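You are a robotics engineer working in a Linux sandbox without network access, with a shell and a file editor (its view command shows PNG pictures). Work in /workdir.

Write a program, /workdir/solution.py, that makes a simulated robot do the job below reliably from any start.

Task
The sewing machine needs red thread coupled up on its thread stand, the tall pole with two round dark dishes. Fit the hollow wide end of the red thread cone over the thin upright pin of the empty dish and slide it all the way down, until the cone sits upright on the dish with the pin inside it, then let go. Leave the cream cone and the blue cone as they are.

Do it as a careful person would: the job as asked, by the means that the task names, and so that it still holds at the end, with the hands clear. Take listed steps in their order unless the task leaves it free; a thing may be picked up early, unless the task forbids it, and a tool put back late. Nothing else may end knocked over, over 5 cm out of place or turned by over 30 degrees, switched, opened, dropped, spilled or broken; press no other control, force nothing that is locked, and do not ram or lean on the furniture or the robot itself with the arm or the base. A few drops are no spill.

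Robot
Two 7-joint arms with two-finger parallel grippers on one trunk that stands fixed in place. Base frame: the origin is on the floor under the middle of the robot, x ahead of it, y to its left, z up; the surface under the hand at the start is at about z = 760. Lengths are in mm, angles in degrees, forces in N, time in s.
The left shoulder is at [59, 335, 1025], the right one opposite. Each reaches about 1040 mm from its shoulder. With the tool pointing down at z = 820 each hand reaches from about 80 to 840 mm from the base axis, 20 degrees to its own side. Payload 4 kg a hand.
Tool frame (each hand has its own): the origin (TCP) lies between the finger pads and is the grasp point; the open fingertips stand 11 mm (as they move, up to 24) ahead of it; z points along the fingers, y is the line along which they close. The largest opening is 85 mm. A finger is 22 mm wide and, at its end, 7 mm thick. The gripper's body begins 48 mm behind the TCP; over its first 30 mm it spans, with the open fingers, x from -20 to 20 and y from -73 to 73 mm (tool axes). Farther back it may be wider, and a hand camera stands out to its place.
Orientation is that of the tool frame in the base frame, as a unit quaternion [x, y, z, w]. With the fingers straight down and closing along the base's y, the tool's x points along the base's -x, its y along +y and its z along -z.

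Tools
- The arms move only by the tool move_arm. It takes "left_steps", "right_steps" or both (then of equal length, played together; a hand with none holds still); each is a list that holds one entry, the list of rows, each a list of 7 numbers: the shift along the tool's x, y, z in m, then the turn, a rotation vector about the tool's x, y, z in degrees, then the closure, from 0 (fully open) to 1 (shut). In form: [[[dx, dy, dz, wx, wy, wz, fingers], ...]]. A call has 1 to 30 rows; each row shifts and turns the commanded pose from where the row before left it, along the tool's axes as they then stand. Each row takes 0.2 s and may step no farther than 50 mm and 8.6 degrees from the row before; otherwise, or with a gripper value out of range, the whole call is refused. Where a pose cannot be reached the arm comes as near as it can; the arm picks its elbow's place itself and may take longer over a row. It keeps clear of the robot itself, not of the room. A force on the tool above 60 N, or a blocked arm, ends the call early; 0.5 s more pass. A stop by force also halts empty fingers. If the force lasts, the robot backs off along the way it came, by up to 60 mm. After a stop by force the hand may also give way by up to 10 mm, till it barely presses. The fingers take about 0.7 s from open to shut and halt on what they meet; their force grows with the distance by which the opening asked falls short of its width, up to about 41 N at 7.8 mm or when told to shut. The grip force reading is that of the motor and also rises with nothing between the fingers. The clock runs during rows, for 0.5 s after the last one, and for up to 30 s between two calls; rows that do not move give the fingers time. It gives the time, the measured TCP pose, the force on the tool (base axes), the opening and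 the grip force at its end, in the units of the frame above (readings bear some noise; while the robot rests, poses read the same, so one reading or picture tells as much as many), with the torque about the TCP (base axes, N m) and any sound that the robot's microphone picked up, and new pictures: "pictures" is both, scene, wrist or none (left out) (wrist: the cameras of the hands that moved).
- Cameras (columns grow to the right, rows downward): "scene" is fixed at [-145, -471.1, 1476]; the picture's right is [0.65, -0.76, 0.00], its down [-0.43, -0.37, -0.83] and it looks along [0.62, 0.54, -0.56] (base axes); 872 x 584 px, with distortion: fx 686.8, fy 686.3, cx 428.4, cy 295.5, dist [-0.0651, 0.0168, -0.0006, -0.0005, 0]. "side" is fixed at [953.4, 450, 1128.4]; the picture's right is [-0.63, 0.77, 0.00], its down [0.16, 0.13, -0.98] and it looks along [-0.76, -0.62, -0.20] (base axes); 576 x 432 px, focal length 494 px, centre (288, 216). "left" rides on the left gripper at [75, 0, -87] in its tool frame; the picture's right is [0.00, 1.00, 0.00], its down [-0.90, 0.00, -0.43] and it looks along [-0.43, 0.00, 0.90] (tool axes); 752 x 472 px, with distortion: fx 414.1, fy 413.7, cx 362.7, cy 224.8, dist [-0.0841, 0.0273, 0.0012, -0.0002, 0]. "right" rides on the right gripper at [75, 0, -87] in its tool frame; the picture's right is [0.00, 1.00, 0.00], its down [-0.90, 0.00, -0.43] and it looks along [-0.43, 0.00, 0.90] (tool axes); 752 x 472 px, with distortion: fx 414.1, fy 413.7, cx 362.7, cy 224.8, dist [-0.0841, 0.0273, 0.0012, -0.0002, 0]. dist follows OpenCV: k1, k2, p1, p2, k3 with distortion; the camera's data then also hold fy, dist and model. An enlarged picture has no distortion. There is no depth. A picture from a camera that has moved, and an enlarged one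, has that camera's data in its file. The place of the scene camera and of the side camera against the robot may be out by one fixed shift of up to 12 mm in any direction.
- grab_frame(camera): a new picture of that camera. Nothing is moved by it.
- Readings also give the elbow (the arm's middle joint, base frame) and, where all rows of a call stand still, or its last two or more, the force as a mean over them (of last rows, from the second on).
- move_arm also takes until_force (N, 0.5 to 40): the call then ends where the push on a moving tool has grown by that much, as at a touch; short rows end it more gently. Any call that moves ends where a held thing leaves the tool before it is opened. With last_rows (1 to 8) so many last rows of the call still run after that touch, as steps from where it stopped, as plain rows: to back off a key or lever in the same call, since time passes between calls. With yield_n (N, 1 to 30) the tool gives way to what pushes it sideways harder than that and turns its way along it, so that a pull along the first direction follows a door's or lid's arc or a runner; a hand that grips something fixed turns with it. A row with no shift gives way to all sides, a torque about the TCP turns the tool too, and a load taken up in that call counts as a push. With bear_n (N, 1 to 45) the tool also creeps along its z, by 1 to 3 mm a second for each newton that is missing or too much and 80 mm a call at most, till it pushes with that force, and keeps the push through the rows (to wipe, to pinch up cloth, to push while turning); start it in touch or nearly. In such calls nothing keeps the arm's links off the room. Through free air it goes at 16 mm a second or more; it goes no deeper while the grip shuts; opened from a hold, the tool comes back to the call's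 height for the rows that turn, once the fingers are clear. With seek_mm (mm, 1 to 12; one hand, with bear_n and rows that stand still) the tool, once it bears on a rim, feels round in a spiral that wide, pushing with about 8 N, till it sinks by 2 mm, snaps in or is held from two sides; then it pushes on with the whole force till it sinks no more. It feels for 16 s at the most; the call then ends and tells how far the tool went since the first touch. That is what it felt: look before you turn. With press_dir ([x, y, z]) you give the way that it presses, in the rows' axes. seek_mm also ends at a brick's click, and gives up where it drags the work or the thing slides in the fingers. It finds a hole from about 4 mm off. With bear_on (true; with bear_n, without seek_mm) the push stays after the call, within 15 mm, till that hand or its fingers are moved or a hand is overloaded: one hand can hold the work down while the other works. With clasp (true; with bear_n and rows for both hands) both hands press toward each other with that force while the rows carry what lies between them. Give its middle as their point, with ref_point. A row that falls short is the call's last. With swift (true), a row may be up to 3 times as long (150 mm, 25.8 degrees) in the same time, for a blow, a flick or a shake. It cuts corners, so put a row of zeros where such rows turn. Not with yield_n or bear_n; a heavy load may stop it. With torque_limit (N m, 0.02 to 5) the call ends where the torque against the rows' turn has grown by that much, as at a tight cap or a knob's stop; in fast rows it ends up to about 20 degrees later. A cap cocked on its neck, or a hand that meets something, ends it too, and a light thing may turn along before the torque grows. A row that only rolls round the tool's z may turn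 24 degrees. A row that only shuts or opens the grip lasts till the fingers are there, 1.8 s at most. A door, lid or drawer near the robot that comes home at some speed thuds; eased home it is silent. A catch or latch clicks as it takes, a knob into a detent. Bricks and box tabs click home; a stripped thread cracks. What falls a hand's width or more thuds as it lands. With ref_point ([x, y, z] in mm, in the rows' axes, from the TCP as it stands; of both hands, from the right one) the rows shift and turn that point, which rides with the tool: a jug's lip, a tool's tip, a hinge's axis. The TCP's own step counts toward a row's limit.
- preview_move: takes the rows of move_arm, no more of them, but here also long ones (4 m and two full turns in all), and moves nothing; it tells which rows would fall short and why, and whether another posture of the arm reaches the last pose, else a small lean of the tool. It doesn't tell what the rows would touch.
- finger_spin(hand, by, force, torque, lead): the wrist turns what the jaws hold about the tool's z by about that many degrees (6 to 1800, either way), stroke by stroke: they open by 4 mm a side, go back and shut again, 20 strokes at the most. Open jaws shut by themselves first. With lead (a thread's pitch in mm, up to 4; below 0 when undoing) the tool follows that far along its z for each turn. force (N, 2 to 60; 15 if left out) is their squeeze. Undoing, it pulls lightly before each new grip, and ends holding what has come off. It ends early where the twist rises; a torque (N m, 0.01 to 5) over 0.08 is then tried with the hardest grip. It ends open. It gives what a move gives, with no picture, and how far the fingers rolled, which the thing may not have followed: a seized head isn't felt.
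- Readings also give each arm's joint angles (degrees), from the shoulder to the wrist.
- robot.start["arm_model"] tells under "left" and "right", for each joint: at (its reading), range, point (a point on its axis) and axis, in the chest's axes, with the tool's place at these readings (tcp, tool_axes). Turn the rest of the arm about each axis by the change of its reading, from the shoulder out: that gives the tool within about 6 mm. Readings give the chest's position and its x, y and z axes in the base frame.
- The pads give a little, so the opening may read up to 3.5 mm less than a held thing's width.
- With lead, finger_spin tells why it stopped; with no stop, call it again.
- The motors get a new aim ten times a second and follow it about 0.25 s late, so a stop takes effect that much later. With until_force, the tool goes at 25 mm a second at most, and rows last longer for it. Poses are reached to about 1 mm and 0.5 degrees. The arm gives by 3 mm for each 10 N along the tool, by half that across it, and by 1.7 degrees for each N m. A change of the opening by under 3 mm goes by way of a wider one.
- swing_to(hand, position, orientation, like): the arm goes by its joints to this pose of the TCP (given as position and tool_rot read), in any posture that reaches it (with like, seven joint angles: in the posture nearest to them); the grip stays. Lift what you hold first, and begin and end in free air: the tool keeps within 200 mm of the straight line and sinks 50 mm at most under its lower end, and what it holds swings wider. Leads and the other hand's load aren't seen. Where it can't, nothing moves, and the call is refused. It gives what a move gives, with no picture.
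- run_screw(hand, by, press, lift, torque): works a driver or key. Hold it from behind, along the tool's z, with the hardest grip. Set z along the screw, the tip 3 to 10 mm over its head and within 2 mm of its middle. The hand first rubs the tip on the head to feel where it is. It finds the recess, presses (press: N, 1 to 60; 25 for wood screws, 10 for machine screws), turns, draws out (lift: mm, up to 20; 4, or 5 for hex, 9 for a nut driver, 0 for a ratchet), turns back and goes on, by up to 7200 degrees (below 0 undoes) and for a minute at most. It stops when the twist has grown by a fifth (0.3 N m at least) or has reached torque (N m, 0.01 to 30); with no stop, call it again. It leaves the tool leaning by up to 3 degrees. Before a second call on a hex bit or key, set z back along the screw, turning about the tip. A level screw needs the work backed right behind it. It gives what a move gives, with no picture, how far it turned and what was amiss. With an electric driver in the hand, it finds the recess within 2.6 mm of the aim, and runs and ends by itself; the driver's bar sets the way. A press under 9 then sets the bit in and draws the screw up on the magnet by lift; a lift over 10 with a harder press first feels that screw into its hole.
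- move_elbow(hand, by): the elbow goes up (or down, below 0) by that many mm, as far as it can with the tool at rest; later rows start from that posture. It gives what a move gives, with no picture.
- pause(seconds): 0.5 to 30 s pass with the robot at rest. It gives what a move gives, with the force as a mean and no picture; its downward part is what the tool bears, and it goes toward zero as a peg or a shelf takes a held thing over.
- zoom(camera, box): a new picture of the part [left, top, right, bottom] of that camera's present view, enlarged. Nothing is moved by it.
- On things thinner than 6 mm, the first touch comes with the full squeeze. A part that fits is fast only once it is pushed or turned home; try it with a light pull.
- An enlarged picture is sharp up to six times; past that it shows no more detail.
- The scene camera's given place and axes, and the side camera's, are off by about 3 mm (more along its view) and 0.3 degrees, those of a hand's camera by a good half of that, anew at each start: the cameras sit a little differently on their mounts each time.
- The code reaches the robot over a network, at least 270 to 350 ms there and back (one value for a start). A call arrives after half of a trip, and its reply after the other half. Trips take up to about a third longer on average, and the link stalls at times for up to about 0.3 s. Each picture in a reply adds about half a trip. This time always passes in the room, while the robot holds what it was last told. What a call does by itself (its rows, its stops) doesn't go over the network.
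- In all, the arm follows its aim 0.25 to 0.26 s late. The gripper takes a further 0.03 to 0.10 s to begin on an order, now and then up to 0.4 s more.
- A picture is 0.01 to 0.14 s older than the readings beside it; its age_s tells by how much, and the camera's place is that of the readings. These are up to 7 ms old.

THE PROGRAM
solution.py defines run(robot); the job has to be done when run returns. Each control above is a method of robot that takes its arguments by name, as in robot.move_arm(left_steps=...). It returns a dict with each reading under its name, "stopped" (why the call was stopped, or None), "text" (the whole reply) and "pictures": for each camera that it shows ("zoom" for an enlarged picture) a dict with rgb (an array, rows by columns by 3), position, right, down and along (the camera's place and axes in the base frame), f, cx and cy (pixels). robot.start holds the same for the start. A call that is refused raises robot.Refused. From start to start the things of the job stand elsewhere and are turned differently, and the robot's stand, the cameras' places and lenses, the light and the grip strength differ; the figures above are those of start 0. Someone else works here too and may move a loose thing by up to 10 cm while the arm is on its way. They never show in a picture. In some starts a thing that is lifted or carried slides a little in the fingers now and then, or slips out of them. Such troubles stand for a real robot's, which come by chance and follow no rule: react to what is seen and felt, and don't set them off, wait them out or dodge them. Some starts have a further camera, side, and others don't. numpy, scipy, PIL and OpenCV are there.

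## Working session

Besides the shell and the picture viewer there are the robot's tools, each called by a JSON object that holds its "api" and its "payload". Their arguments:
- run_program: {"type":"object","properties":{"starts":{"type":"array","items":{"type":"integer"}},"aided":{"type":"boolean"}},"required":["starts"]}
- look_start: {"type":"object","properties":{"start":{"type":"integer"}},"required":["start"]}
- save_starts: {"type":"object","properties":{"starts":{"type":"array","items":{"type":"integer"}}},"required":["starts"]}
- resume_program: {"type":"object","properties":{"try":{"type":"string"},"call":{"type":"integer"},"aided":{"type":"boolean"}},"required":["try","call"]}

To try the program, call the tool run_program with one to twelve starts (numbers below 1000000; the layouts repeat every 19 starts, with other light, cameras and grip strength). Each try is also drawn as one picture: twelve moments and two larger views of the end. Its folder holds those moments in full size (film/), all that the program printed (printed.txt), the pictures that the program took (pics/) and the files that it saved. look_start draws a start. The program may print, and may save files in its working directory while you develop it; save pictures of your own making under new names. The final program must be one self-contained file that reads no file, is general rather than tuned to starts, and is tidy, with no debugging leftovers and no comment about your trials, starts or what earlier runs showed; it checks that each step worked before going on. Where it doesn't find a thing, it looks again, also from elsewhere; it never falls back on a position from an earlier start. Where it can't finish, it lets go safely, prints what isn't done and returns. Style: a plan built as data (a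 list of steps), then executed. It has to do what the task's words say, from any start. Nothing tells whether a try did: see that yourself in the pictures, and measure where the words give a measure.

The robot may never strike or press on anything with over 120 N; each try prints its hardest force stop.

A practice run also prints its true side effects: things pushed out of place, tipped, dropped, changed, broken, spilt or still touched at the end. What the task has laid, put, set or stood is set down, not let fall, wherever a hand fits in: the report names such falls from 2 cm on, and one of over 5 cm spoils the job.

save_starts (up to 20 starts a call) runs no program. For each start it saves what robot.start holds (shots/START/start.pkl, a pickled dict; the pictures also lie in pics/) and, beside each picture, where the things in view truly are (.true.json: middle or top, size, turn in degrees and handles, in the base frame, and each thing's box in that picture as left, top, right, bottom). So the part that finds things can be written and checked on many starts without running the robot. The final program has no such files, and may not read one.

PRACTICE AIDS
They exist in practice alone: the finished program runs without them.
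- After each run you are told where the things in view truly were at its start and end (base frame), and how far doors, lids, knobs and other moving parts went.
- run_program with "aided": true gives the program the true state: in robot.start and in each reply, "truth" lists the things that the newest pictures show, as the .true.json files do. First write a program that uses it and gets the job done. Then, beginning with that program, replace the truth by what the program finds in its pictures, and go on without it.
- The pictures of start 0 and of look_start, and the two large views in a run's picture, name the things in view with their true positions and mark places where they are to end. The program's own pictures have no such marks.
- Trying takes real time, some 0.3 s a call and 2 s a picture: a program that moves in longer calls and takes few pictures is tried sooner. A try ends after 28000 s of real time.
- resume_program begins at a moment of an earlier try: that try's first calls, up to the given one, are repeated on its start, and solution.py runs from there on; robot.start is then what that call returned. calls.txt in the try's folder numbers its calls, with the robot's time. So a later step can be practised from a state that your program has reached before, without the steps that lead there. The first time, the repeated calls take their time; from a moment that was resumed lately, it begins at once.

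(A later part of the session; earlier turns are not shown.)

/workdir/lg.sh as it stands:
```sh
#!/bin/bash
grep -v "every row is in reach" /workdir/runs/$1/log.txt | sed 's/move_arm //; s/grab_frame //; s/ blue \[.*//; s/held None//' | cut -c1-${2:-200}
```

{"api": "run_program", "payload": {"starts": [15,16,17,18,20,22,23,24,25,27], "aided": true}}

```text
start 15: the program ran to its end; ended at 116 s after 73 calls; force stops 0; side effects: none; picture: runs/011_start15/film.png
truly, at the start (base frame, mm): thread cone middle [285.0, -130.0, 818.0], turned 20.0 degrees; right thread stand dish top [580.0, 110.0, 824.0], turned 90.0 degrees; thread cone middle [580.0, -10.0, 882.0], turned 90.0 degrees; thread cone middle [395.0, -300.0, 818.0], turned 90.0 degrees; test swatch middle [560.0, -170.0, 760.0]; pocket facing middle [565.0, -320.0, 760.0]
truly, at the end (base frame, mm): thread cone middle [580.0, 108.0, 882.0], turned 51.0 degrees; right thread stand dish top [580.0, 110.0, 824.0], turned 90.0 degrees; thread cone middle [580.0, -10.0, 882.0], turned 90.0 degrees; full bobbin middle [703.0, 150.0, 768.0], turned 90.0 degrees; empty bobbin middle [703.0, 118.0, 768.0], turned 90.0 degrees; bobbin tray middle [720.0, 150.0, 768.0], turned 94.0 degrees; flat screwdriver middle [638.0, 50.0, 772.0], turned 92.0 degrees; empty bobbin middle [737.0, 182.0, 768.0], turned 90.0 degrees; full bobbin middle [737.0, 150.0, 768.0], turned 90.0 degrees; full bobbin middle [737.0, 118.0, 768.0], turned 90.0 degrees; marking chalk middle [838.0, 178.0, 763.0], turned 140.0 degrees; thread cone middle [395.0, -300.0, 818.0], turned 90.0 degrees; lint brush middle [856.0, 9.0, 764.0], turned 165.0 degrees; test swatch middle [560.0, -170.0, 760.0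]
truly, parts that move: handwheel turns from 0 (shut) to 360 (open) degrees: 0 at the start, 0 to 0 on the way, 0 at the end
carry the cone to the stand: the cone sits 34 mm out of place in the fingers
Done: the red cone sits upright on the dish with the pin inside it.

start 16: the program ran to its end; ended at 73 s after 40 calls; force stops 0; side effects: none; picture: runs/011_start16/film.png
truly, at the start (base frame, mm): thread cone middle [408.0, -130.0, 818.0], turned 132.0 degrees; right thread stand dish top [580.0, 60.0, 824.0], turned 90.0 degrees; thread cone middle [580.0, -60.0, 882.0], turned 90.0 degrees; thread cone middle [395.0, -350.0, 818.0], turned 90.0 degrees
truly, at the end (base frame, mm): thread cone middle [578.0, 58.0, 882.0], turned 158.0 degrees; right thread stand dish top [580.0, 60.0, 824.0], turned 90.0 degrees; thread cone middle [580.0, -60.0, 882.0], turned 90.0 degrees; full bobbin middle [703.0, 100.0, 768.0], turned 90.0 degrees; empty bobbin middle [703.0, 68.0, 768.0], turned 90.0 degrees; bobbin tray middle [720.0, 100.0, 768.0], turned 94.0 degrees; empty bobbin middle [737.0, 132.0, 768.0], turned 90.0 degrees; flat screwdriver middle [638.0, 0.0, 772.0], turned 92.0 degrees; full bobbin middle [737.0, 100.0, 768.0], turned 90.0 degrees; full bobbin middle [737.0, 68.0, 768.0], turned 90.0 degrees; marking chalk middle [838.0, 128.0, 763.0], turned 140.0 degrees; thread cone middle [395.0, -350.0, 818.0], turned 90.0 degrees; lint brush middle [856.0, -41.0, 764.0], turned 165.0 degrees; test swatch middle [560.0, -220.0, 760.0]
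truly, parts that move: handwheel turns from 0 (shut) to 360 (open) degrees: 0 at the start, 0 to 0 on the way, 0 at the end
Done: the red cone sits upright on the dish with the pin inside it.

start 17: the program ran to its end; ended at 76 s after 40 calls; force stops 0; side effects: none; picture: runs/011_start17/film.png
truly, at the start (base frame, mm): thread cone middle [402.0, -69.0, 818.0], turned 80.0 degrees; right thread stand dish top [630.0, 110.0, 824.0], turned 90.0 degrees; thread cone middle [445.0, -300.0, 818.0], turned 90.0 degrees; thread cone middle [630.0, -10.0, 882.0], turned 90.0 degrees
truly, at the end (base frame, mm): thread cone middle [631.0, 110.0, 882.0], turned 108.0 degrees; right thread stand dish top [630.0, 110.0, 824.0], turned 90.0 degrees; thread cone middle [630.0, -10.0, 882.0], turned 90.0 degrees; full bobbin middle [753.0, 150.0, 768.0], turned 90.0 degrees; empty bobbin middle [753.0, 118.0, 768.0], turned 90.0 degrees; flat screwdriver middle [688.0, 50.0, 772.0], turned 92.0 degrees; bobbin tray middle [770.0, 150.0, 768.0], turned 94.0 degrees; empty bobbin middle [787.0, 182.0, 768.0], turned 90.0 degrees; full bobbin middle [787.0, 150.0, 768.0], turned 90.0 degrees; full bobbin middle [787.0, 118.0, 768.0], turned 90.0 degrees; marking chalk middle [888.0, 178.0, 763.0], turned 140.0 degrees; thread cone middle [445.0, -300.0, 818.0], turned 90.0 degrees; lint brush middle [906.0, 8.0, 764.0], turned 165.0 degrees; test swatch middle [610.0, -170.0, 760.0]
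truly, parts that move: table drawer slides from 0 (shut) to 220 (open) mm: 0 at the start, 0 to 0 on the way, 0 at the end; handwheel turns from 0 (shut) to 360 (open) degrees: 0 at the start, 0 to 0 on the way, 0 at the end
Done: the red cone sits upright on the dish with the pin inside it.

start 18: the program ran to its end; ended at 142 s after 86 calls; force stops 0; side effects: none; picture: runs/011_start18/film.png
truly, at the start (base frame, mm): thread cone middle [297.0, -94.0, 818.0], turned -121.0 degrees; right thread stand dish top [580.0, 60.0, 824.0], turned 90.0 degrees; thread cone middle [580.0, -60.0, 882.0], turned 90.0 degrees; thread cone middle [395.0, -350.0, 818.0], turned 90.0 degrees; test swatch middle [560.0, -220.0, 760.0]; pocket facing middle [565.0, -370.0, 760.0]; flat screwdriver middle [638.0, 0.0, 772.0], turned 92.0 degrees; full bobbin middle [703.0, 100.0, 768.0], turned 90.0 degrees; empty bobbin middle [703.0, 68.0, 768.0], turned 90.0 degrees
truly, at the end (base frame, mm): thread cone middle [580.0, 59.0, 882.0], turned -123.0 degrees; right thread stand dish top [580.0, 60.0, 824.0], turned 90.0 degrees; thread cone middle [580.0, -60.0, 882.0], turned 90.0 degrees; full bobbin middle [703.0, 100.0, 768.0], turned 90.0 degrees; empty bobbin middle [703.0, 68.0, 768.0], turned 90.0 degrees; bobbin tray middle [720.0, 100.0, 768.0], turned 94.0 degrees; empty bobbin middle [737.0, 132.0, 768.0], turned 90.0 degrees; flat screwdriver middle [638.0, 0.0, 772.0], turned 92.0 degrees; full bobbin middle [737.0, 100.0, 768.0], turned 90.0 degrees; full bobbin middle [737.0, 68.0, 768.0], turned 90.0 degrees; marking chalk middle [838.0, 128.0, 763.0], turned 140.0 degrees; thread cone middle [395.0, -350.0, 818.0],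 turned 90.0 degrees; lint brush middle [856.0, -42.0, 764.0], turned 165.0 degrees; test swatch middle [560.0, -220.0, 760.0]
truly, parts that move: handwheel turns from 0 (shut) to 360 (open) degrees: 0 at the start, 0 to 0 on the way, 0 at the end
carry the cone to the stand: the cone sits 27 mm out of place in the fingers
bring the cone over the pin: the left arm stopped in row 8 (left hand): the held thing left the tool
Done: the red cone sits upright on the dish with the pin inside it.

start 20: the program ran to its end; ended at 155 s after 90 calls; force stops 0; side effects: none; picture: runs/011_start20/film.png
truly, at the start (base frame, mm): thread cone middle [452.0, -75.0, 818.0], turned 77.0 degrees; right thread stand dish top [580.0, 110.0, 824.0], turned 90.0 degrees; thread cone middle [580.0, -10.0, 882.0], turned 90.0 degrees; thread cone middle [395.0, -300.0, 818.0], turned 90.0 degrees; flat screwdriver middle [638.0, 50.0, 772.0], turned 92.0 degrees
truly, at the end (base frame, mm): thread cone middle [581.0, 108.0, 882.0], turned 84.0 degrees; right thread stand dish top [580.0, 110.0, 824.0], turned 90.0 degrees; thread cone middle [580.0, -10.0, 882.0], turned 90.0 degrees; full bobbin middle [703.0, 150.0, 768.0], turned 90.0 degrees; empty bobbin middle [703.0, 118.0, 768.0], turned 90.0 degrees; flat screwdriver middle [638.0, 50.0, 772.0], turned 92.0 degrees; bobbin tray middle [720.0, 150.0, 768.0], turned 94.0 degrees; empty bobbin middle [737.0, 182.0, 768.0], turned 90.0 degrees; full bobbin middle [737.0, 150.0, 768.0], turned 90.0 degrees; full bobbin middle [737.0, 118.0, 768.0], turned 90.0 degrees; marking chalk middle [838.0, 178.0, 763.0], turned 140.0 degrees; thread cone middle [395.0, -300.0, 818.0], turned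 90.0 degrees; lint brush middle [856.0, 8.0, 764.0], turned 165.0 degrees; test swatch middle [560.0, -170.0, 760.0]
truly, parts that move: handwheel turns from 0 (shut) to 360 (open) degrees: 0 at the start, 0 to 0 on the way, 0 at the end
carry the cone to the stand: the cone sits 28 mm out of place in the fingers
carry the cone to the stand: the cone sits 24 mm out of place in the fingers
Done: the red cone sits upright on the dish with the pin inside it.

start 22: the program ran to its end; ended at 269 s after 173 calls; force stops 0; side effects: none; picture: runs/011_start22/film.png
truly, at the start (base frame, mm): thread cone middle [340.0, -220.0, 818.0], turned 172.0 degrees; right thread stand dish top [580.0, 60.0, 824.0], turned 90.0 degrees; thread cone middle [395.0, -350.0, 818.0], turned 90.0 degrees; thread cone middle [580.0, -60.0, 882.0], turned 90.0 degrees; test swatch middle [560.0, -220.0, 760.0]; pocket facing middle [565.0, -370.0, 760.0]; flat screwdriver middle [638.0, 0.0, 772.0], turned 92.0 degrees; full bobbin middle [703.0, 100.0, 768.0], turned 90.0 degrees; empty bobbin middle [703.0, 68.0, 768.0], turned 90.0 degrees; bobbin tray middle [720.0, 100.0, 768.0], turned 94.0 degrees; empty bobbin middle [737.0, 132.0, 768.0], turned 90.0 degrees; full bobbin middle [737.0, 100.0, 768.0], turned 90.0 degrees; full bobbin middle [737.0, 68.0, 768.0], turned 90.0 degrees
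truly, at the end (base frame, mm): thread cone middle [580.0, 60.0, 882.0], turned -161.0 degrees; right thread stand dish top [580.0, 60.0, 824.0], turned 90.0 degrees; thread cone middle [580.0, -60.0, 882.0], turned 90.0 degrees; full bobbin middle [703.0, 100.0, 768.0], turned 90.0 degrees; empty bobbin middle [703.0, 68.0, 768.0], turned 90.0 degrees; bobbin tray middle [720.0, 100.0, 768.0], turned 94.0 degrees; empty bobbin middle [737.0, 132.0, 768.0], turned 90.0 degrees; flat screwdriver middle [638.0, 0.0, 772.0], turned 92.0 degrees; full bobbin middle [737.0, 100.0, 768.0], turned 90.0 degrees; full bobbin middle [737.0, 68.0, 768.0], turned 90.0 degrees; marking chalk middle [838.0, 128.0, 763.0], turned 140.0 degrees; thread cone middle [395.0, -350.0, 818.0], turned 90.0 degrees; lint brush middle [856.0, -41.0, 764.0], turned 165.0 degrees; test swatch middle [560.0, -220.0, 760.0]
truly, parts that move: table drawer slides from 0 (shut) to 220 (open) mm: 0 at the start, 0 to 0 on the way, 0 at the end; handwheel turns from 0 (shut) to 360 (open) degrees: 0 at the start, 0 to 0 on the way, 0 at the end
carry the cone to the stand: the cone sits 22 mm out of place in the fingers
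carry the cone to the stand: the cone sits 31 mm out of place in the fingers
carry the cone to the stand: the cone sits 23 mm out of place in the fingers
carry the cone to the stand: the cone sits 23 mm out of place in the fingers
bring the cone over the pin: the left arm stopped in row 7 (left hand): the held thing left the tool
carry the cone to the stand: the cone sits 21 mm out of place in the fingers
Done: the red cone sits upright on the dish with the pin inside it.

start 23: the program ran to its end; ended at 143 s after 86 calls; force stops 0; side effects: none; picture: runs/011_start23/film.png
truly, at the start (base frame, mm): thread cone middle [301.0, -84.0, 818.0], turned -53.0 degrees; right thread stand dish top [580.0, 110.0, 824.0], turned 90.0 degrees; thread cone middle [580.0, -10.0, 882.0], turned 90.0 degrees; thread cone middle [395.0, -300.0, 818.0], turned 90.0 degrees; test swatch middle [560.0, -170.0, 760.0]; pocket facing middle [565.0, -320.0, 760.0]; flat screwdriver middle [638.0, 50.0, 772.0], turned 92.0 degrees
truly, at the end (base frame, mm): thread cone middle [579.0, 107.0, 882.0], turned -34.0 degrees; right thread stand dish top [580.0, 110.0, 824.0], turned 90.0 degrees; thread cone middle [580.0, -10.0, 882.0], turned 90.0 degrees; full bobbin middle [703.0, 150.0, 768.0], turned 90.0 degrees; empty bobbin middle [703.0, 118.0, 768.0], turned 90.0 degrees; bobbin tray middle [720.0, 150.0, 768.0], turned 94.0 degrees; flat screwdriver middle [638.0, 50.0, 772.0], turned 92.0 degrees; empty bobbin middle [737.0, 182.0, 768.0], turned 90.0 degrees; full bobbin middle [737.0, 150.0, 768.0], turned 90.0 degrees; full bobbin middle [737.0, 118.0, 768.0], turned 90.0 degrees; marking chalk middle [838.0, 178.0, 763.0], turned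 140.0 degrees; thread cone middle [395.0, -300.0, 818.0], turned 90.0 degrees; lint brush middle [856.0, 8.0, 764.0], turned 165.0 degrees; test swatch middle [560.0, -170.0, 760.0]
truly, parts that move: handwheel turns from 0 (shut) to 360 (open) degrees: 0 at the start, 0 to 0 on the way, 0 at the end
carry the cone to the stand: the cone sits 20 mm out of place in the fingers
carry the cone to the stand: the cone sits 26 mm out of place in the fingers
Done: the red cone sits upright on the dish with the pin inside it.

start 24: the program ran to its end; ended at 77 s after 40 calls; force stops 0; side effects: none; picture: runs/011_start24/film.png
truly, at the start (base frame, mm): thread cone middle [385.0, -60.0, 818.0], turned -148.0 degrees; right thread stand dish top [630.0, 110.0, 824.0], turned 90.0 degrees; thread cone middle [630.0, -10.0, 882.0], turned 90.0 degrees; thread cone middle [445.0, -300.0, 818.0], turned 90.0 degrees
truly, at the end (base frame, mm): thread cone middle [631.0, 108.0, 882.0], turned -120.0 degrees; right thread stand dish top [630.0, 110.0, 824.0], turned 90.0 degrees; thread cone middle [630.0, -10.0, 882.0], turned 90.0 degrees; full bobbin middle [753.0, 150.0, 768.0], turned 90.0 degrees; empty bobbin middle [753.0, 118.0, 768.0], turned 90.0 degrees; flat screwdriver middle [688.0, 50.0, 772.0], turned 92.0 degrees; bobbin tray middle [770.0, 150.0, 768.0], turned 94.0 degrees; empty bobbin middle [787.0, 182.0, 768.0], turned 90.0 degrees; full bobbin middle [787.0, 150.0, 768.0], turned 90.0 degrees; full bobbin middle [787.0, 118.0, 768.0], turned 90.0 degrees; marking chalk middle [888.0, 178.0, 763.0], turned 140.0 degrees; thread cone middle [445.0, -300.0, 818.0], turned 90.0 degrees; lint brush middle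 [906.0, 8.0, 764.0], turned 165.0 degrees; test swatch middle [610.0, -170.0, 760.0]
truly, parts that move: table drawer slides from 0 (shut) to 220 (open) mm: 0 at the start, 0 to 0 on the way, 0 at the end; handwheel turns from 0 (shut) to 360 (open) degrees: 0 at the start, 0 to 0 on the way, 0 at the end
Done: the red cone sits upright on the dish with the pin inside it.

start 25: the program ran to its end; ended at 80 s after 41 calls; force stops 0; side effects: none; picture: runs/011_start25/film.png
truly, at the start (base frame, mm): thread cone middle [385.0, -187.0, 818.0], turned -6.0 degrees; right thread stand dish top [630.0, 110.0, 824.0], turned 90.0 degrees; thread cone middle [445.0, -300.0, 818.0], turned 90.0 degrees; thread cone middle [630.0, -10.0, 882.0], turned 90.0 degrees; test swatch middle [610.0, -170.0, 760.0]; pocket facing middle [615.0, -320.0, 760.0]
truly, at the end (base frame, mm): thread cone middle [631.0, 108.0, 882.0], turned 31.0 degrees; right thread stand dish top [630.0, 110.0, 824.0], turned 90.0 degrees; thread cone middle [630.0, -10.0, 882.0], turned 90.0 degrees; full bobbin middle [753.0, 150.0, 768.0], turned 90.0 degrees; empty bobbin middle [753.0, 118.0, 768.0], turned 90.0 degrees; flat screwdriver middle [688.0, 50.0, 772.0], turned 92.0 degrees; bobbin tray middle [770.0, 150.0, 768.0], turned 94.0 degrees; empty bobbin middle [787.0, 182.0, 768.0], turned 90.0 degrees; full bobbin middle [787.0, 150.0, 768.0], turned 90.0 degrees; full bobbin middle [787.0, 118.0, 768.0], turned 90.0 degrees; marking chalk middle [888.0, 178.0, 763.0], turned 140.0 degrees; thread cone middle [445.0, -300.0, 818.0], turned 90.0 degrees; lint brush middle [906.0, 8.0, 764.0], turned 165.0 degrees; test swatch middle [610.0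, -170.0, 760.0]
truly, parts that move: table drawer slides from 0 (shut) to 220 (open) mm: 0 at the start, 0 to 0 on the way, 0 at the end; handwheel turns from 0 (shut) to 360 (open) degrees: 0 at the start, 0 to 0 on the way, 0 at the end
Done: the red cone sits upright on the dish with the pin inside it.

start 27: the program ran to its end; ended at 73 s after 40 calls; force stops 0; side effects: none; picture: runs/011_start27/film.png
truly, at the start (base frame, mm): thread cone middle [446.0, -134.0, 818.0], turned 126.0 degrees; right thread stand dish top [580.0, 60.0, 824.0], turned 90.0 degrees; thread cone middle [580.0, -60.0, 882.0], turned 90.0 degrees; thread cone middle [395.0, -350.0, 818.0], turned 90.0 degrees; test swatch middle [560.0, -220.0, 760.0]; pocket facing middle [565.0, -370.0, 760.0]; flat screwdriver middle [638.0, 0.0, 772.0], turned 92.0 degrees
truly, at the end (base frame, mm): thread cone middle [580.0, 59.0, 882.0], turned 147.0 degrees; right thread stand dish top [580.0, 60.0, 824.0], turned 90.0 degrees; thread cone middle [580.0, -60.0, 882.0], turned 90.0 degrees; full bobbin middle [703.0, 100.0, 768.0], turned 90.0 degrees; empty bobbin middle [703.0, 68.0, 768.0], turned 90.0 degrees; bobbin tray middle [720.0, 100.0, 768.0], turned 94.0 degrees; flat screwdriver middle [638.0, 0.0, 772.0], turned 92.0 degrees; empty bobbin middle [737.0, 132.0, 768.0], turned 90.0 degrees; full bobbin middle [737.0, 100.0, 768.0], turned 90.0 degrees; full bobbin middle [737.0, 68.0, 768.0], turned 90.0 degrees; marking chalk middle [838.0, 128.0, 763.0], turned 140.0 degrees; thread cone middle [395.0, -350.0, 818.0], turned 90.0 degrees; lint brush middle [856.0, -41.0, 764.0], turned 165.0 degrees; test swatch middle [560.0,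 -220.0, 760.0]
truly, parts that move: handwheel turns from 0 (shut) to 360 (open) degrees: 0 at the start, 0 to 0 on the way, 0 at the end
Done: the red cone sits upright on the dish with the pin inside it.
```

```bash
cd /workdir && ./lg.sh 011_start18 175 | grep -v "locate_cones\| reach \|move<reach\|find_cone right\|find_cone scene" | sed 's/ J=\[[^]]*\]//' | tail -n +10
```

```text
23 set_fingers<grip t=50.6 p=[296.9, -93.6, 827.8] w=49.8 F=[-0.1, 0.8, -0.7] el=[292, 187, 1347]
24 move<carry t=52.0 p=[297.9, -93.8, 847.5] w=49.3 F=[-0.1, -0.1, -1.8] el=[275, 195, 1358]
25 look_in_hand<check_hold<carry left T[297.0, -94.0, 835.0]/2
       look_in_hand -> [297.  -92.7 835.3] tilt 2.0 hd 137 held [49.5  0.3 49.8] off 3.6
27 move<travel<carry t=55.2 p=[377.6, -21.8, 847.0] w=48.6 F=[-0.6, 1.1, -1.1] el=[287, 239, 1365]
28 move<travel<carry t=57.7 p=[454.0, 54.4, 850.9] w=46.1 F=[0.1, -0.1, 1.1] el=[302, 274, 1364]
29 look_in_hand<check_hold<travel<carry left T[455.0, 43.0, 818.0]/0
       look_in_hand -> [455.1  42.8 817.2] tilt 0.1 hd -51 held [56.3 -1.3 73.3] off 26.5
   SETBACK the cone sits 27 mm out of place in the fingers
30 move<set_down<make_safe t=59.7 p=[454.7, 54.4, 860.5] w=46.1 F=[-0.4, -0.2, -1.4] el=[293, 279, 1371]
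31 move<set_down<make_safe t=61.4 p=[454.6, 54.9, 851.0] w=46.1 F=[-0.4, 0.3, 1.0] el=[302, 276, 1364] stopped in row 4 (left hand): the force
32 set_fingers<let_go<make_safe t=63.1 p=[453.7, 54.4, 851.2] w=85.3 F=[0.3, -0.2, 0.1] el=[302, 276, 1364]
33 move<let_go<make_safe t=65.5 p=[435.6, 160.3, 956.3] w=85.3 F=[-0.5, 0.1, 0.4] el=[207, 331, 1417]
34 find_cone left T[456.0, 43.0, 818.0]/0
39 move_elbow raise_elbow<reach clock: 72.2 t=72.2 p=[440.2, 145.7, 933.8] w=85.3 F=[0.2, -1.3, 1.1] el=[235, 324, 1408]
47 move<grip t=83.3 p=[454.6, 42.4, 827.7] w=85.3 F=[-0.2, -0.4, 0.4] el=[325, 272, 1346]
48 set_fingers<grip t=85.5 p=[455.0, 42.9, 828.1] w=50.3 F=[-0.4, -1.2, -0.2] el=[325, 272, 1346]
49 move<carry t=86.9 p=[453.8, 44.3, 847.8] w=50.3 F=[0.6, 0.4, -0.8] el=[308, 276, 1359]
50 look_in_hand<check_hold<carry left T[455.0, 44.0, 838.0]/0
       look_in_hand -> [454.7  44.5 837.5] tilt 0.3 hd 107 held [48.2  1.  48.4] off 1.0
52 move<travel<carry t=89.0 p=[455.0, 53.0, 849.3] w=50.3 F=[-0.8, -0.2, -1.0] el=[306, 283, 1362]
53 look_in_hand<check_hold<carry left T[456.0, 53.0, 839.0]/0
       look_in_hand -> [456.   53.2 838.9] tilt 0.4 hd 94 held [48.1  1.  48.6] off 1.1
54 move<hover t=92.6 p=[494.1, 54.1, 982.7] w=0.0 F=[0.1, -0.1, -0.2] el=[204, 293, 1418] stopped in row 8 (left hand): the held thing left th
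   SETBACK the left arm stopped in row 8 (left hand): the held thing left the tool
55 move<let_go<make_safe t=95.1 p=[461.7, 155.5, 1090.4] w=0.0 F=[0.2, -0.5, -0.2] el=[115, 328, 1444]
56 set_fingers<let_go<make_safe t=97.2 p=[461.9, 155.0, 1090.3] w=85.0 F=[-0.4, 0.5, -1.1] el=[116, 329, 1443]
57 find_cone left T[484.0, 44.0, 818.0]/0
62 move_elbow raise_elbow<reach clock: 106.0 t=106.0 p=[422.4, 130.7, 929.2] w=85.0 F=[0.5, 0.5, -0.6] el=[161, 306, 1436]
70 set_fingers<grip t=118.7 p=[483.5, 42.9, 828.7] w=52.1 F=[0.1, -0.4, 1.8] el=[294, 207, 1354]
71 move<carry t=120.3 p=[483.4, 43.8, 847.4] w=52.1 F=[0.7, -0.2, -1.7] el=[275, 222, 1370]
72 look_in_hand<check_hold<carry left T[483.0, 43.0, 837.0]/0
       look_in_hand -> [483.   43.8 836.5] tilt 0.9 hd 126 held [48.4 -0.2 49. ] off 1.3
74 move<travel<carry t=123.5 p=[455.0, 52.3, 847.7] w=52.1 F=[0.4, 0.7, -1.1] el=[305, 266, 1363]
75 look_in_hand<check_hold<carry left T[454.0, 52.0, 837.0]/1
       look_in_hand -> [454.1  52.2 836.4] tilt 0.6 hd 164 held [48.8 -0.8 49.2] off 1.7
76 move<hover t=126.8 p=[496.9, 54.6, 987.9] w=52.1 F=[-0.1, 0.6, -0.5] el=[203, 282, 1415]
77 look_in_hand<check_hold<hover left T[497.0, 55.0, 977.0]/1
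       look_in_hand -> [496.4  55.5 976.8] tilt 0.2 hd -74 held [49.4  0.2 48.3] off 1.6
78 move<hover t=129.6 p=[581.5, 59.9, 982.2] w=52.1 F=[0.8, 0.3, -1.9] el=[266, 274, 1388]
79 look_in_hand<hover left T[581.0, 60.0, 972.0]/0
       look_in_hand -> [580.9  60.9 971.8] tilt 1.1 hd 79 held [48.5 -0.2 48.1] off 1.8
80 move<lower t=135.2 p=[580.3, 58.1, 893.3] w=52.1 F=[0.9, 0.9, 0.0] el=[314, 270, 1355] stopped in row 20 (left hand): the force on the too
81 look_in_hand<lower left T[580.0, 58.0, 883.0]/1
       look_in_hand -> [579.3  58.6 882.2] tilt 1.2 hd -103 held [49.  -0.5 48.7] off 1.6
82 set_fingers<let_go t=137.6 p=[580.3, 58.0, 893.3] w=85.0 F=[-0.1, 0.1, 0.4] el=[314, 270, 1355]
83 move<let_go t=140.0 p=[549.5, 157.4, 1000.8] w=85.0 F=[-0.4, 1.1, -0.5] el=[235, 310, 1409]
85 move<travel<check_seat t=141.4 p=[549.3, 160.9, 998.5] w=85.0 F=[1.0, 0.3, 0.6] el=[240, 318, 1404]
86 check_seat left T[580.0, 59.0, 882.0]/0
```

```bash
cd /workdir && ./lg.sh 011_start22 175 | grep -v "locate_cones\| reach \|move<reach\|find_cone right\|find_cone scene\|raise_elbow\|let_go" | sed 's/ J=\[[^]]*\]//; s/ el=.*\]//' | tail -n +8
```

```text
10 find_cone left T[340.0, -220.0, 818.0]/0
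23 set_fingers<grip t=50.5 p=[340.0, -220.4, 828.9] w=51.4 F=[-0.3, 0.2, 0.7]
24 move<carry t=52.1 p=[339.2, -219.9, 849.0] w=51.4 F=[-0.1, -0.8, -1.8]
25 look_in_hand<check_hold<carry left T[340.0, -220.0, 838.0]/0
       look_in_hand -> [ 339.6 -218.9  839.3] tilt 1.3 hd 88 held [47.8  0.9 47.9] off 2.1
27 move<travel<carry t=55.5 p=[379.6, -125.9, 850.2] w=46.6 F=[-0.1, 1.2, 1.3]
28 look_in_hand<check_hold<travel<carry left T[380.0, -129.0, 818.0]/0
       look_in_hand -> [ 379.2 -129.8  818.2] tilt 0.4 hd -105 held [60.1  0.8 67. ] off 22.4
   SETBACK the cone sits 22 mm out of place in the fingers
29 move<set_down<make_safe t=57.7 p=[379.2, -125.2, 857.4] w=46.6 F=[1.0, 0.0, 0.0]
30 move<set_down<make_safe t=59.5 p=[380.1, -125.5, 850.3] w=46.6 F=[-0.2, -0.2, 0.0] stopped in row 4 (left hand): the f
33 find_cone left T[380.0, -128.0, 818.0]/0
46 set_fingers<grip t=83.5 p=[379.3, -129.2, 829.1] w=51.0 F=[-0.5, -0.4, 0.9]
47 move<carry t=85.0 p=[379.9, -128.5, 849.5] w=51.0 F=[0.7, 0.1, -1.4]
48 look_in_hand<check_hold<carry left T[381.0, -128.0, 838.0]/0
       look_in_hand -> [ 380.8 -128.1  838.6] tilt 0.6 hd 98 held [48.8  0.9 48.6] off 1.5
50 move<travel<carry t=88.7 p=[418.0, -33.1, 849.5] w=45.7 F=[-0.6, -2.2, 2.7]
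51 look_in_hand<check_hold<travel<carry left T[418.0, -53.0, 818.0]/0
       look_in_hand -> [417.3 -54.1 818.3] tilt 0.5 hd 90 held [47.  -0.1 78.8] off 30.6
   SETBACK the cone sits 31 mm out of place in the fingers
52 move<set_down<make_safe t=90.9 p=[418.0, -33.5, 857.5] w=45.7 F=[0.7, 0.3, -1.7]
53 move<set_down<make_safe t=92.5 p=[418.6, -34.2, 850.0] w=45.7 F=[-0.6, 0.0, 0.5] stopped in row 4 (left hand): the for
56 find_cone left T[418.0, -53.0, 818.0]/0
69 set_fingers<grip t=117.2 p=[417.7, -54.0, 827.9] w=51.4 F=[-0.5, 0.3, 0.5]
70 move<carry t=118.7 p=[417.2, -54.4, 848.9] w=51.4 F=[0.9, -0.6, -0.9]
71 look_in_hand<check_hold<carry left T[418.0, -53.0, 839.0]/0
       look_in_hand -> [417.8 -53.8 839.3] tilt 0.8 hd 98 held [47.9  0.9 47.6] off 1.2
73 move<travel<carry t=122.1 p=[436.2, 3.5, 849.9] w=48.7 F=[0.5, 0.0, 0.2]
74 look_in_hand<check_hold<travel<carry left T[436.0, -3.0, 818.0]/0
       look_in_hand -> [436.4  -4.5 818.4] tilt 0.2 hd -113 held [57.5 -0.3 69. ] off 23.0
   SETBACK the cone sits 23 mm out of place in the fingers
75 move<set_down<make_safe t=124.2 p=[436.6, 4.0, 857.8] w=48.7 F=[-0.1, 0.0, -0.8]
76 move<set_down<make_safe t=125.8 p=[436.9, 4.3, 850.2] w=48.7 F=[-0.4, 0.6, 0.3] stopped in row 4 (left hand): the force
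79 find_cone left T[437.0, -3.0, 818.0]/0
92 set_fingers<grip t=150.2 p=[437.1, -3.6, 829.4] w=51.7 F=[-0.2, -0.1, -0.3]
93 move<carry t=151.7 p=[436.7, -3.8, 849.3] w=51.7 F=[0.6, -0.3, -1.0]
94 look_in_hand<check_hold<carry left T[437.0, -3.0, 838.0]/0
       look_in_hand -> [436.5  -3.5 838.4] tilt 0.4 hd 111 held [48.5  0.3 48.9] off 1.2
96 move<travel<carry t=155.3 p=[455.1, 62.6, 849.3] w=49.1 F=[-1.0, 0.7, 0.4]
97 look_in_hand<check_hold<travel<carry left T[457.0, 56.0, 818.0]/0
       look_in_hand -> [456.8  54.1 818.1] tilt 0.3 hd -85 held [57.3 -0.2 68.9] off 23.1
   SETBACK the cone sits 23 mm out of place in the fingers
98 move<set_down<make_safe t=157.5 p=[455.6, 63.4, 857.2] w=49.1 F=[-0.5, 0.5, -1.9]
99 move<set_down<make_safe t=159.2 p=[454.6, 63.1, 849.2] w=49.1 F=[-0.2, 1.0, 0.4] stopped in row 4 (left hand): the force
102 find_cone left T[456.0, 56.0, 818.0]/0
115 set_fingers<grip t=182.4 p=[456.7, 53.7, 827.2] w=52.1 F=[0.6, -0.5, 0.2]
116 move<carry t=184.1 p=[456.8, 53.3, 849.3] w=52.1 F=[0.0, 0.1, -1.3]
117 look_in_hand<check_hold<carry left T[457.0, 55.0, 840.0]/0
       look_in_hand -> [456.5  55.  840.7] tilt 0.6 hd 102 held [47.8 -0.4 46.4] off 2.7
119 move<travel<carry t=186.4 p=[454.7, 63.4, 849.9] w=52.1 F=[-0.3, -0.1, -0.8]
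120 look_in_hand<check_hold<carry left T[455.0, 65.0, 840.0]/1
       look_in_hand -> [454.4  64.5 841.2] tilt 1.0 hd 73 held [47.4 -0.3 46.9] off 2.2
121 move<hover t=189.9 p=[495.2, 59.9, 981.6] w=0.1 F=[-0.2, -0.6, 0.4] stopped in row 7 (left hand): the held thing left 
   SETBACK the left arm stopped in row 7 (left hand): the held thing left the tool
124 find_cone left T[479.0, 64.0, 818.0]/0
137 set_fingers<grip t=217.5 p=[479.8, 62.7, 827.3] w=51.7 F=[-0.4, -0.1, -0.6]
138 move<carry t=219.0 p=[479.9, 62.8, 849.3] w=49.3 F=[0.2, -0.2, 0.3]
139 look_in_hand<check_hold<carry left T[480.0, 64.0, 818.0]/0
       look_in_hand -> [479.6  63.  818.6] tilt 0.7 hd -90 held [63.4 -0.3 62.1] off 20.7
   SETBACK the cone sits 21 mm out of place in the fingers
140 move<set_down<make_safe t=221.0 p=[478.6, 63.4, 857.2] w=46.7 F=[0.1, 0.9, -0.9]
141 move<set_down<make_safe t=222.6 p=[479.9, 64.5, 849.7] w=46.7 F=[-0.1, 0.1, 1.3] stopped in row 4 (left hand): the forc
144 find_cone left T[479.0, 66.0, 818.0]/0
157 set_fingers<grip t=246.1 p=[479.7, 64.3, 826.3] w=52.7 F=[-0.2, -0.2, -0.6]
158 move<carry t=247.6 p=[480.2, 64.0, 848.9] w=52.7 F=[-0.3, -1.1, -0.9]
159 look_in_hand<check_hold<carry left T[480.0, 66.0, 840.0]/0
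       look_in_hand -> [479.8  65.1 841. ] tilt 0.7 hd 106 held [46.8 -0.1 46.4] off 2.7
161 move<travel<carry t=250.0 p=[454.6, 62.6, 849.6] w=52.7 F=[-0.6, -0.7, -1.4]
162 look_in_hand<check_hold<carry left T[454.0, 64.0, 841.0]/0
       look_in_hand -> [454.3  63.6 841.4] tilt 0.9 hd 126 held [47.1  0.  46.5] off 2.4
163 move<hover t=253.0 p=[495.4, 60.5, 982.9] w=52.7 F=[-0.1, -0.6, -0.9]
164 look_in_hand<check_hold<hover left T[495.0, 62.0, 974.0]/1
       look_in_hand -> [494.8  62.3 974.6] tilt 0.1 hd -159 held [47.5  0.3 46.4] off 2.9
165 move<hover t=256.0 p=[580.6, 56.5, 981.1] w=52.7 F=[0.3, 0.5, -0.8]
166 look_in_hand<hover left T[580.0, 58.0, 972.0]/1
       look_in_hand -> [580.1  58.  973.3] tilt 0.4 hd 85 held [46.6  0.2 46.4] off 3.3
167 move<lower t=261.8 p=[581.0, 57.6, 890.6] w=52.7 F=[0.3, 0.1, 0.2] stopped in row 21 (left hand): the force on the too
168 look_in_hand<lower left T[580.0, 59.0, 882.0]/0
       look_in_hand -> [580.   58.6 882.9] tilt 0.5 hd -146 held [46.7 -0.1 46.2] off 3.0
172 move<travel<check_seat t=268.3 p=[550.1, 160.5, 999.4] w=85.2 F=[-0.1, 0.6, -0.4]
173 check_seat left T[580.0, 60.0, 882.0]/0
```

View /workdir/runs/011_start18/film.png

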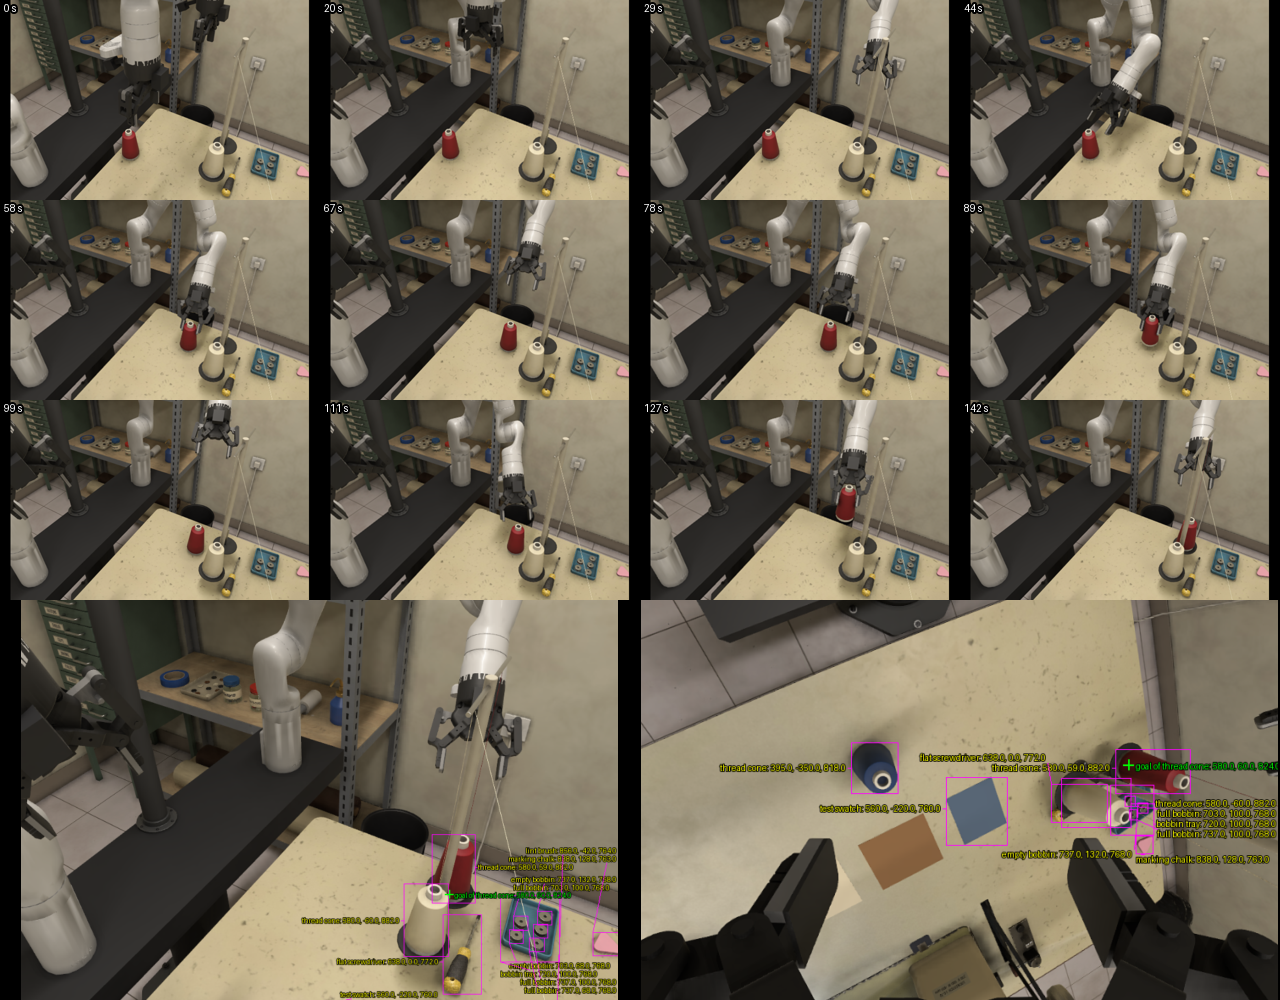

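```bash
cd /workdir && cat kin.py | head -60; for s in 15 16 17 18 20 22 23 24 25 27; do echo -n "$s: "; grep -o "el=\[[^]]*\]" runs/011_start$s/log.txt | tr -d 'el=[],' | awk 'NR>2{if($2>m)m=$2; if(n==""||$2<n)n=$2}END{print n,m}'; done
```

```text
import numpy as np
from scipy.spatial.transform import Rotation as Rot
from scipy.optimize import least_squares
from geo import load
D=load(0)
def fk(hand,q,d=D):
    m=d['arm_model'][hand]; R=np.eye(3); t=np.zeros(3); pts=[]
    for i in range(7):
        p=np.array(m['point'][i]); a=np.array(m['axis'][i])
        pts.append(R@p+t)
        Ri=Rot.from_rotvec(a/np.linalg.norm(a)*np.radians(q[i]-m['at'][i])).as_matrix()
        t=t+R@(p-Ri@p); R=R@Ri
    c=np.array(d['chest position'])
    return R@np.array(m['tcp'])+t+c, R@np.array(m['tool_axes']).T, np.array(pts)+c
def tool(yaw,pitch,up=True):
    y,p=np.radians([yaw,pitch])
    z=np.array([np.cos(y)*np.cos(p),np.sin(y)*np.cos(p),-np.sin(p)])
    x=np.array([np.cos(y)*np.sin(p),np.sin(y)*np.sin(p),np.cos(p)])*(1 if up else -1)
    return np.stack([x,np.cross(z,x),z],1)
def ik(hand,p,R,q0,w=0.02):
    rg=np.array(D['arm_model'][hand]['range'])
    def f(q):
        P,RR,pts=fk(hand,q)
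        return np.r_[P-p,Rot.from_matrix(RR@R.T).as_rotvec()*300,(q-q0)*w]
    r=least_squares(f,np.clip(q0,rg[:,0]+1,rg[:,1]-1),bounds=(rg[:,0],rg[:,1]))
    return r.x,np.linalg.norm(r.fun[:6])
if __name__=='__main__':
    np.set_printoptions(precision=0,suppress=True,linewidth=200)
    q0=np.array([-13,18,-51,81,14,87,-37.])
    for pitch in (20,35,50):
      print('pitch',pitch)
      for p,yaw in [((283,-139,835),-55),((452,-75,835),-45),((347,-264,835),-60),((386,-42,835),-45),((285,-40,835),-55),((250,0,835),-55),((530,110,900),-45),((530,160,980),-45),((630,60,980),-45),((630,160,900),-45),((430,210,1000),-45)]:
        q,e=ik('left',np.array(p,float),tool(yaw,pitch),q0)
        P,R,pts=fk('left',q)
        print(p,yaw,q,round(e,1),'elbow',pts[3],'wrist',pts[5])
15: 140 344
16: 178 337
17: 206 347
18: 187 346
20: 181 347
22: 127 344
23: 187 342
24: 209 346
25: 150 348
27: 175 338
```

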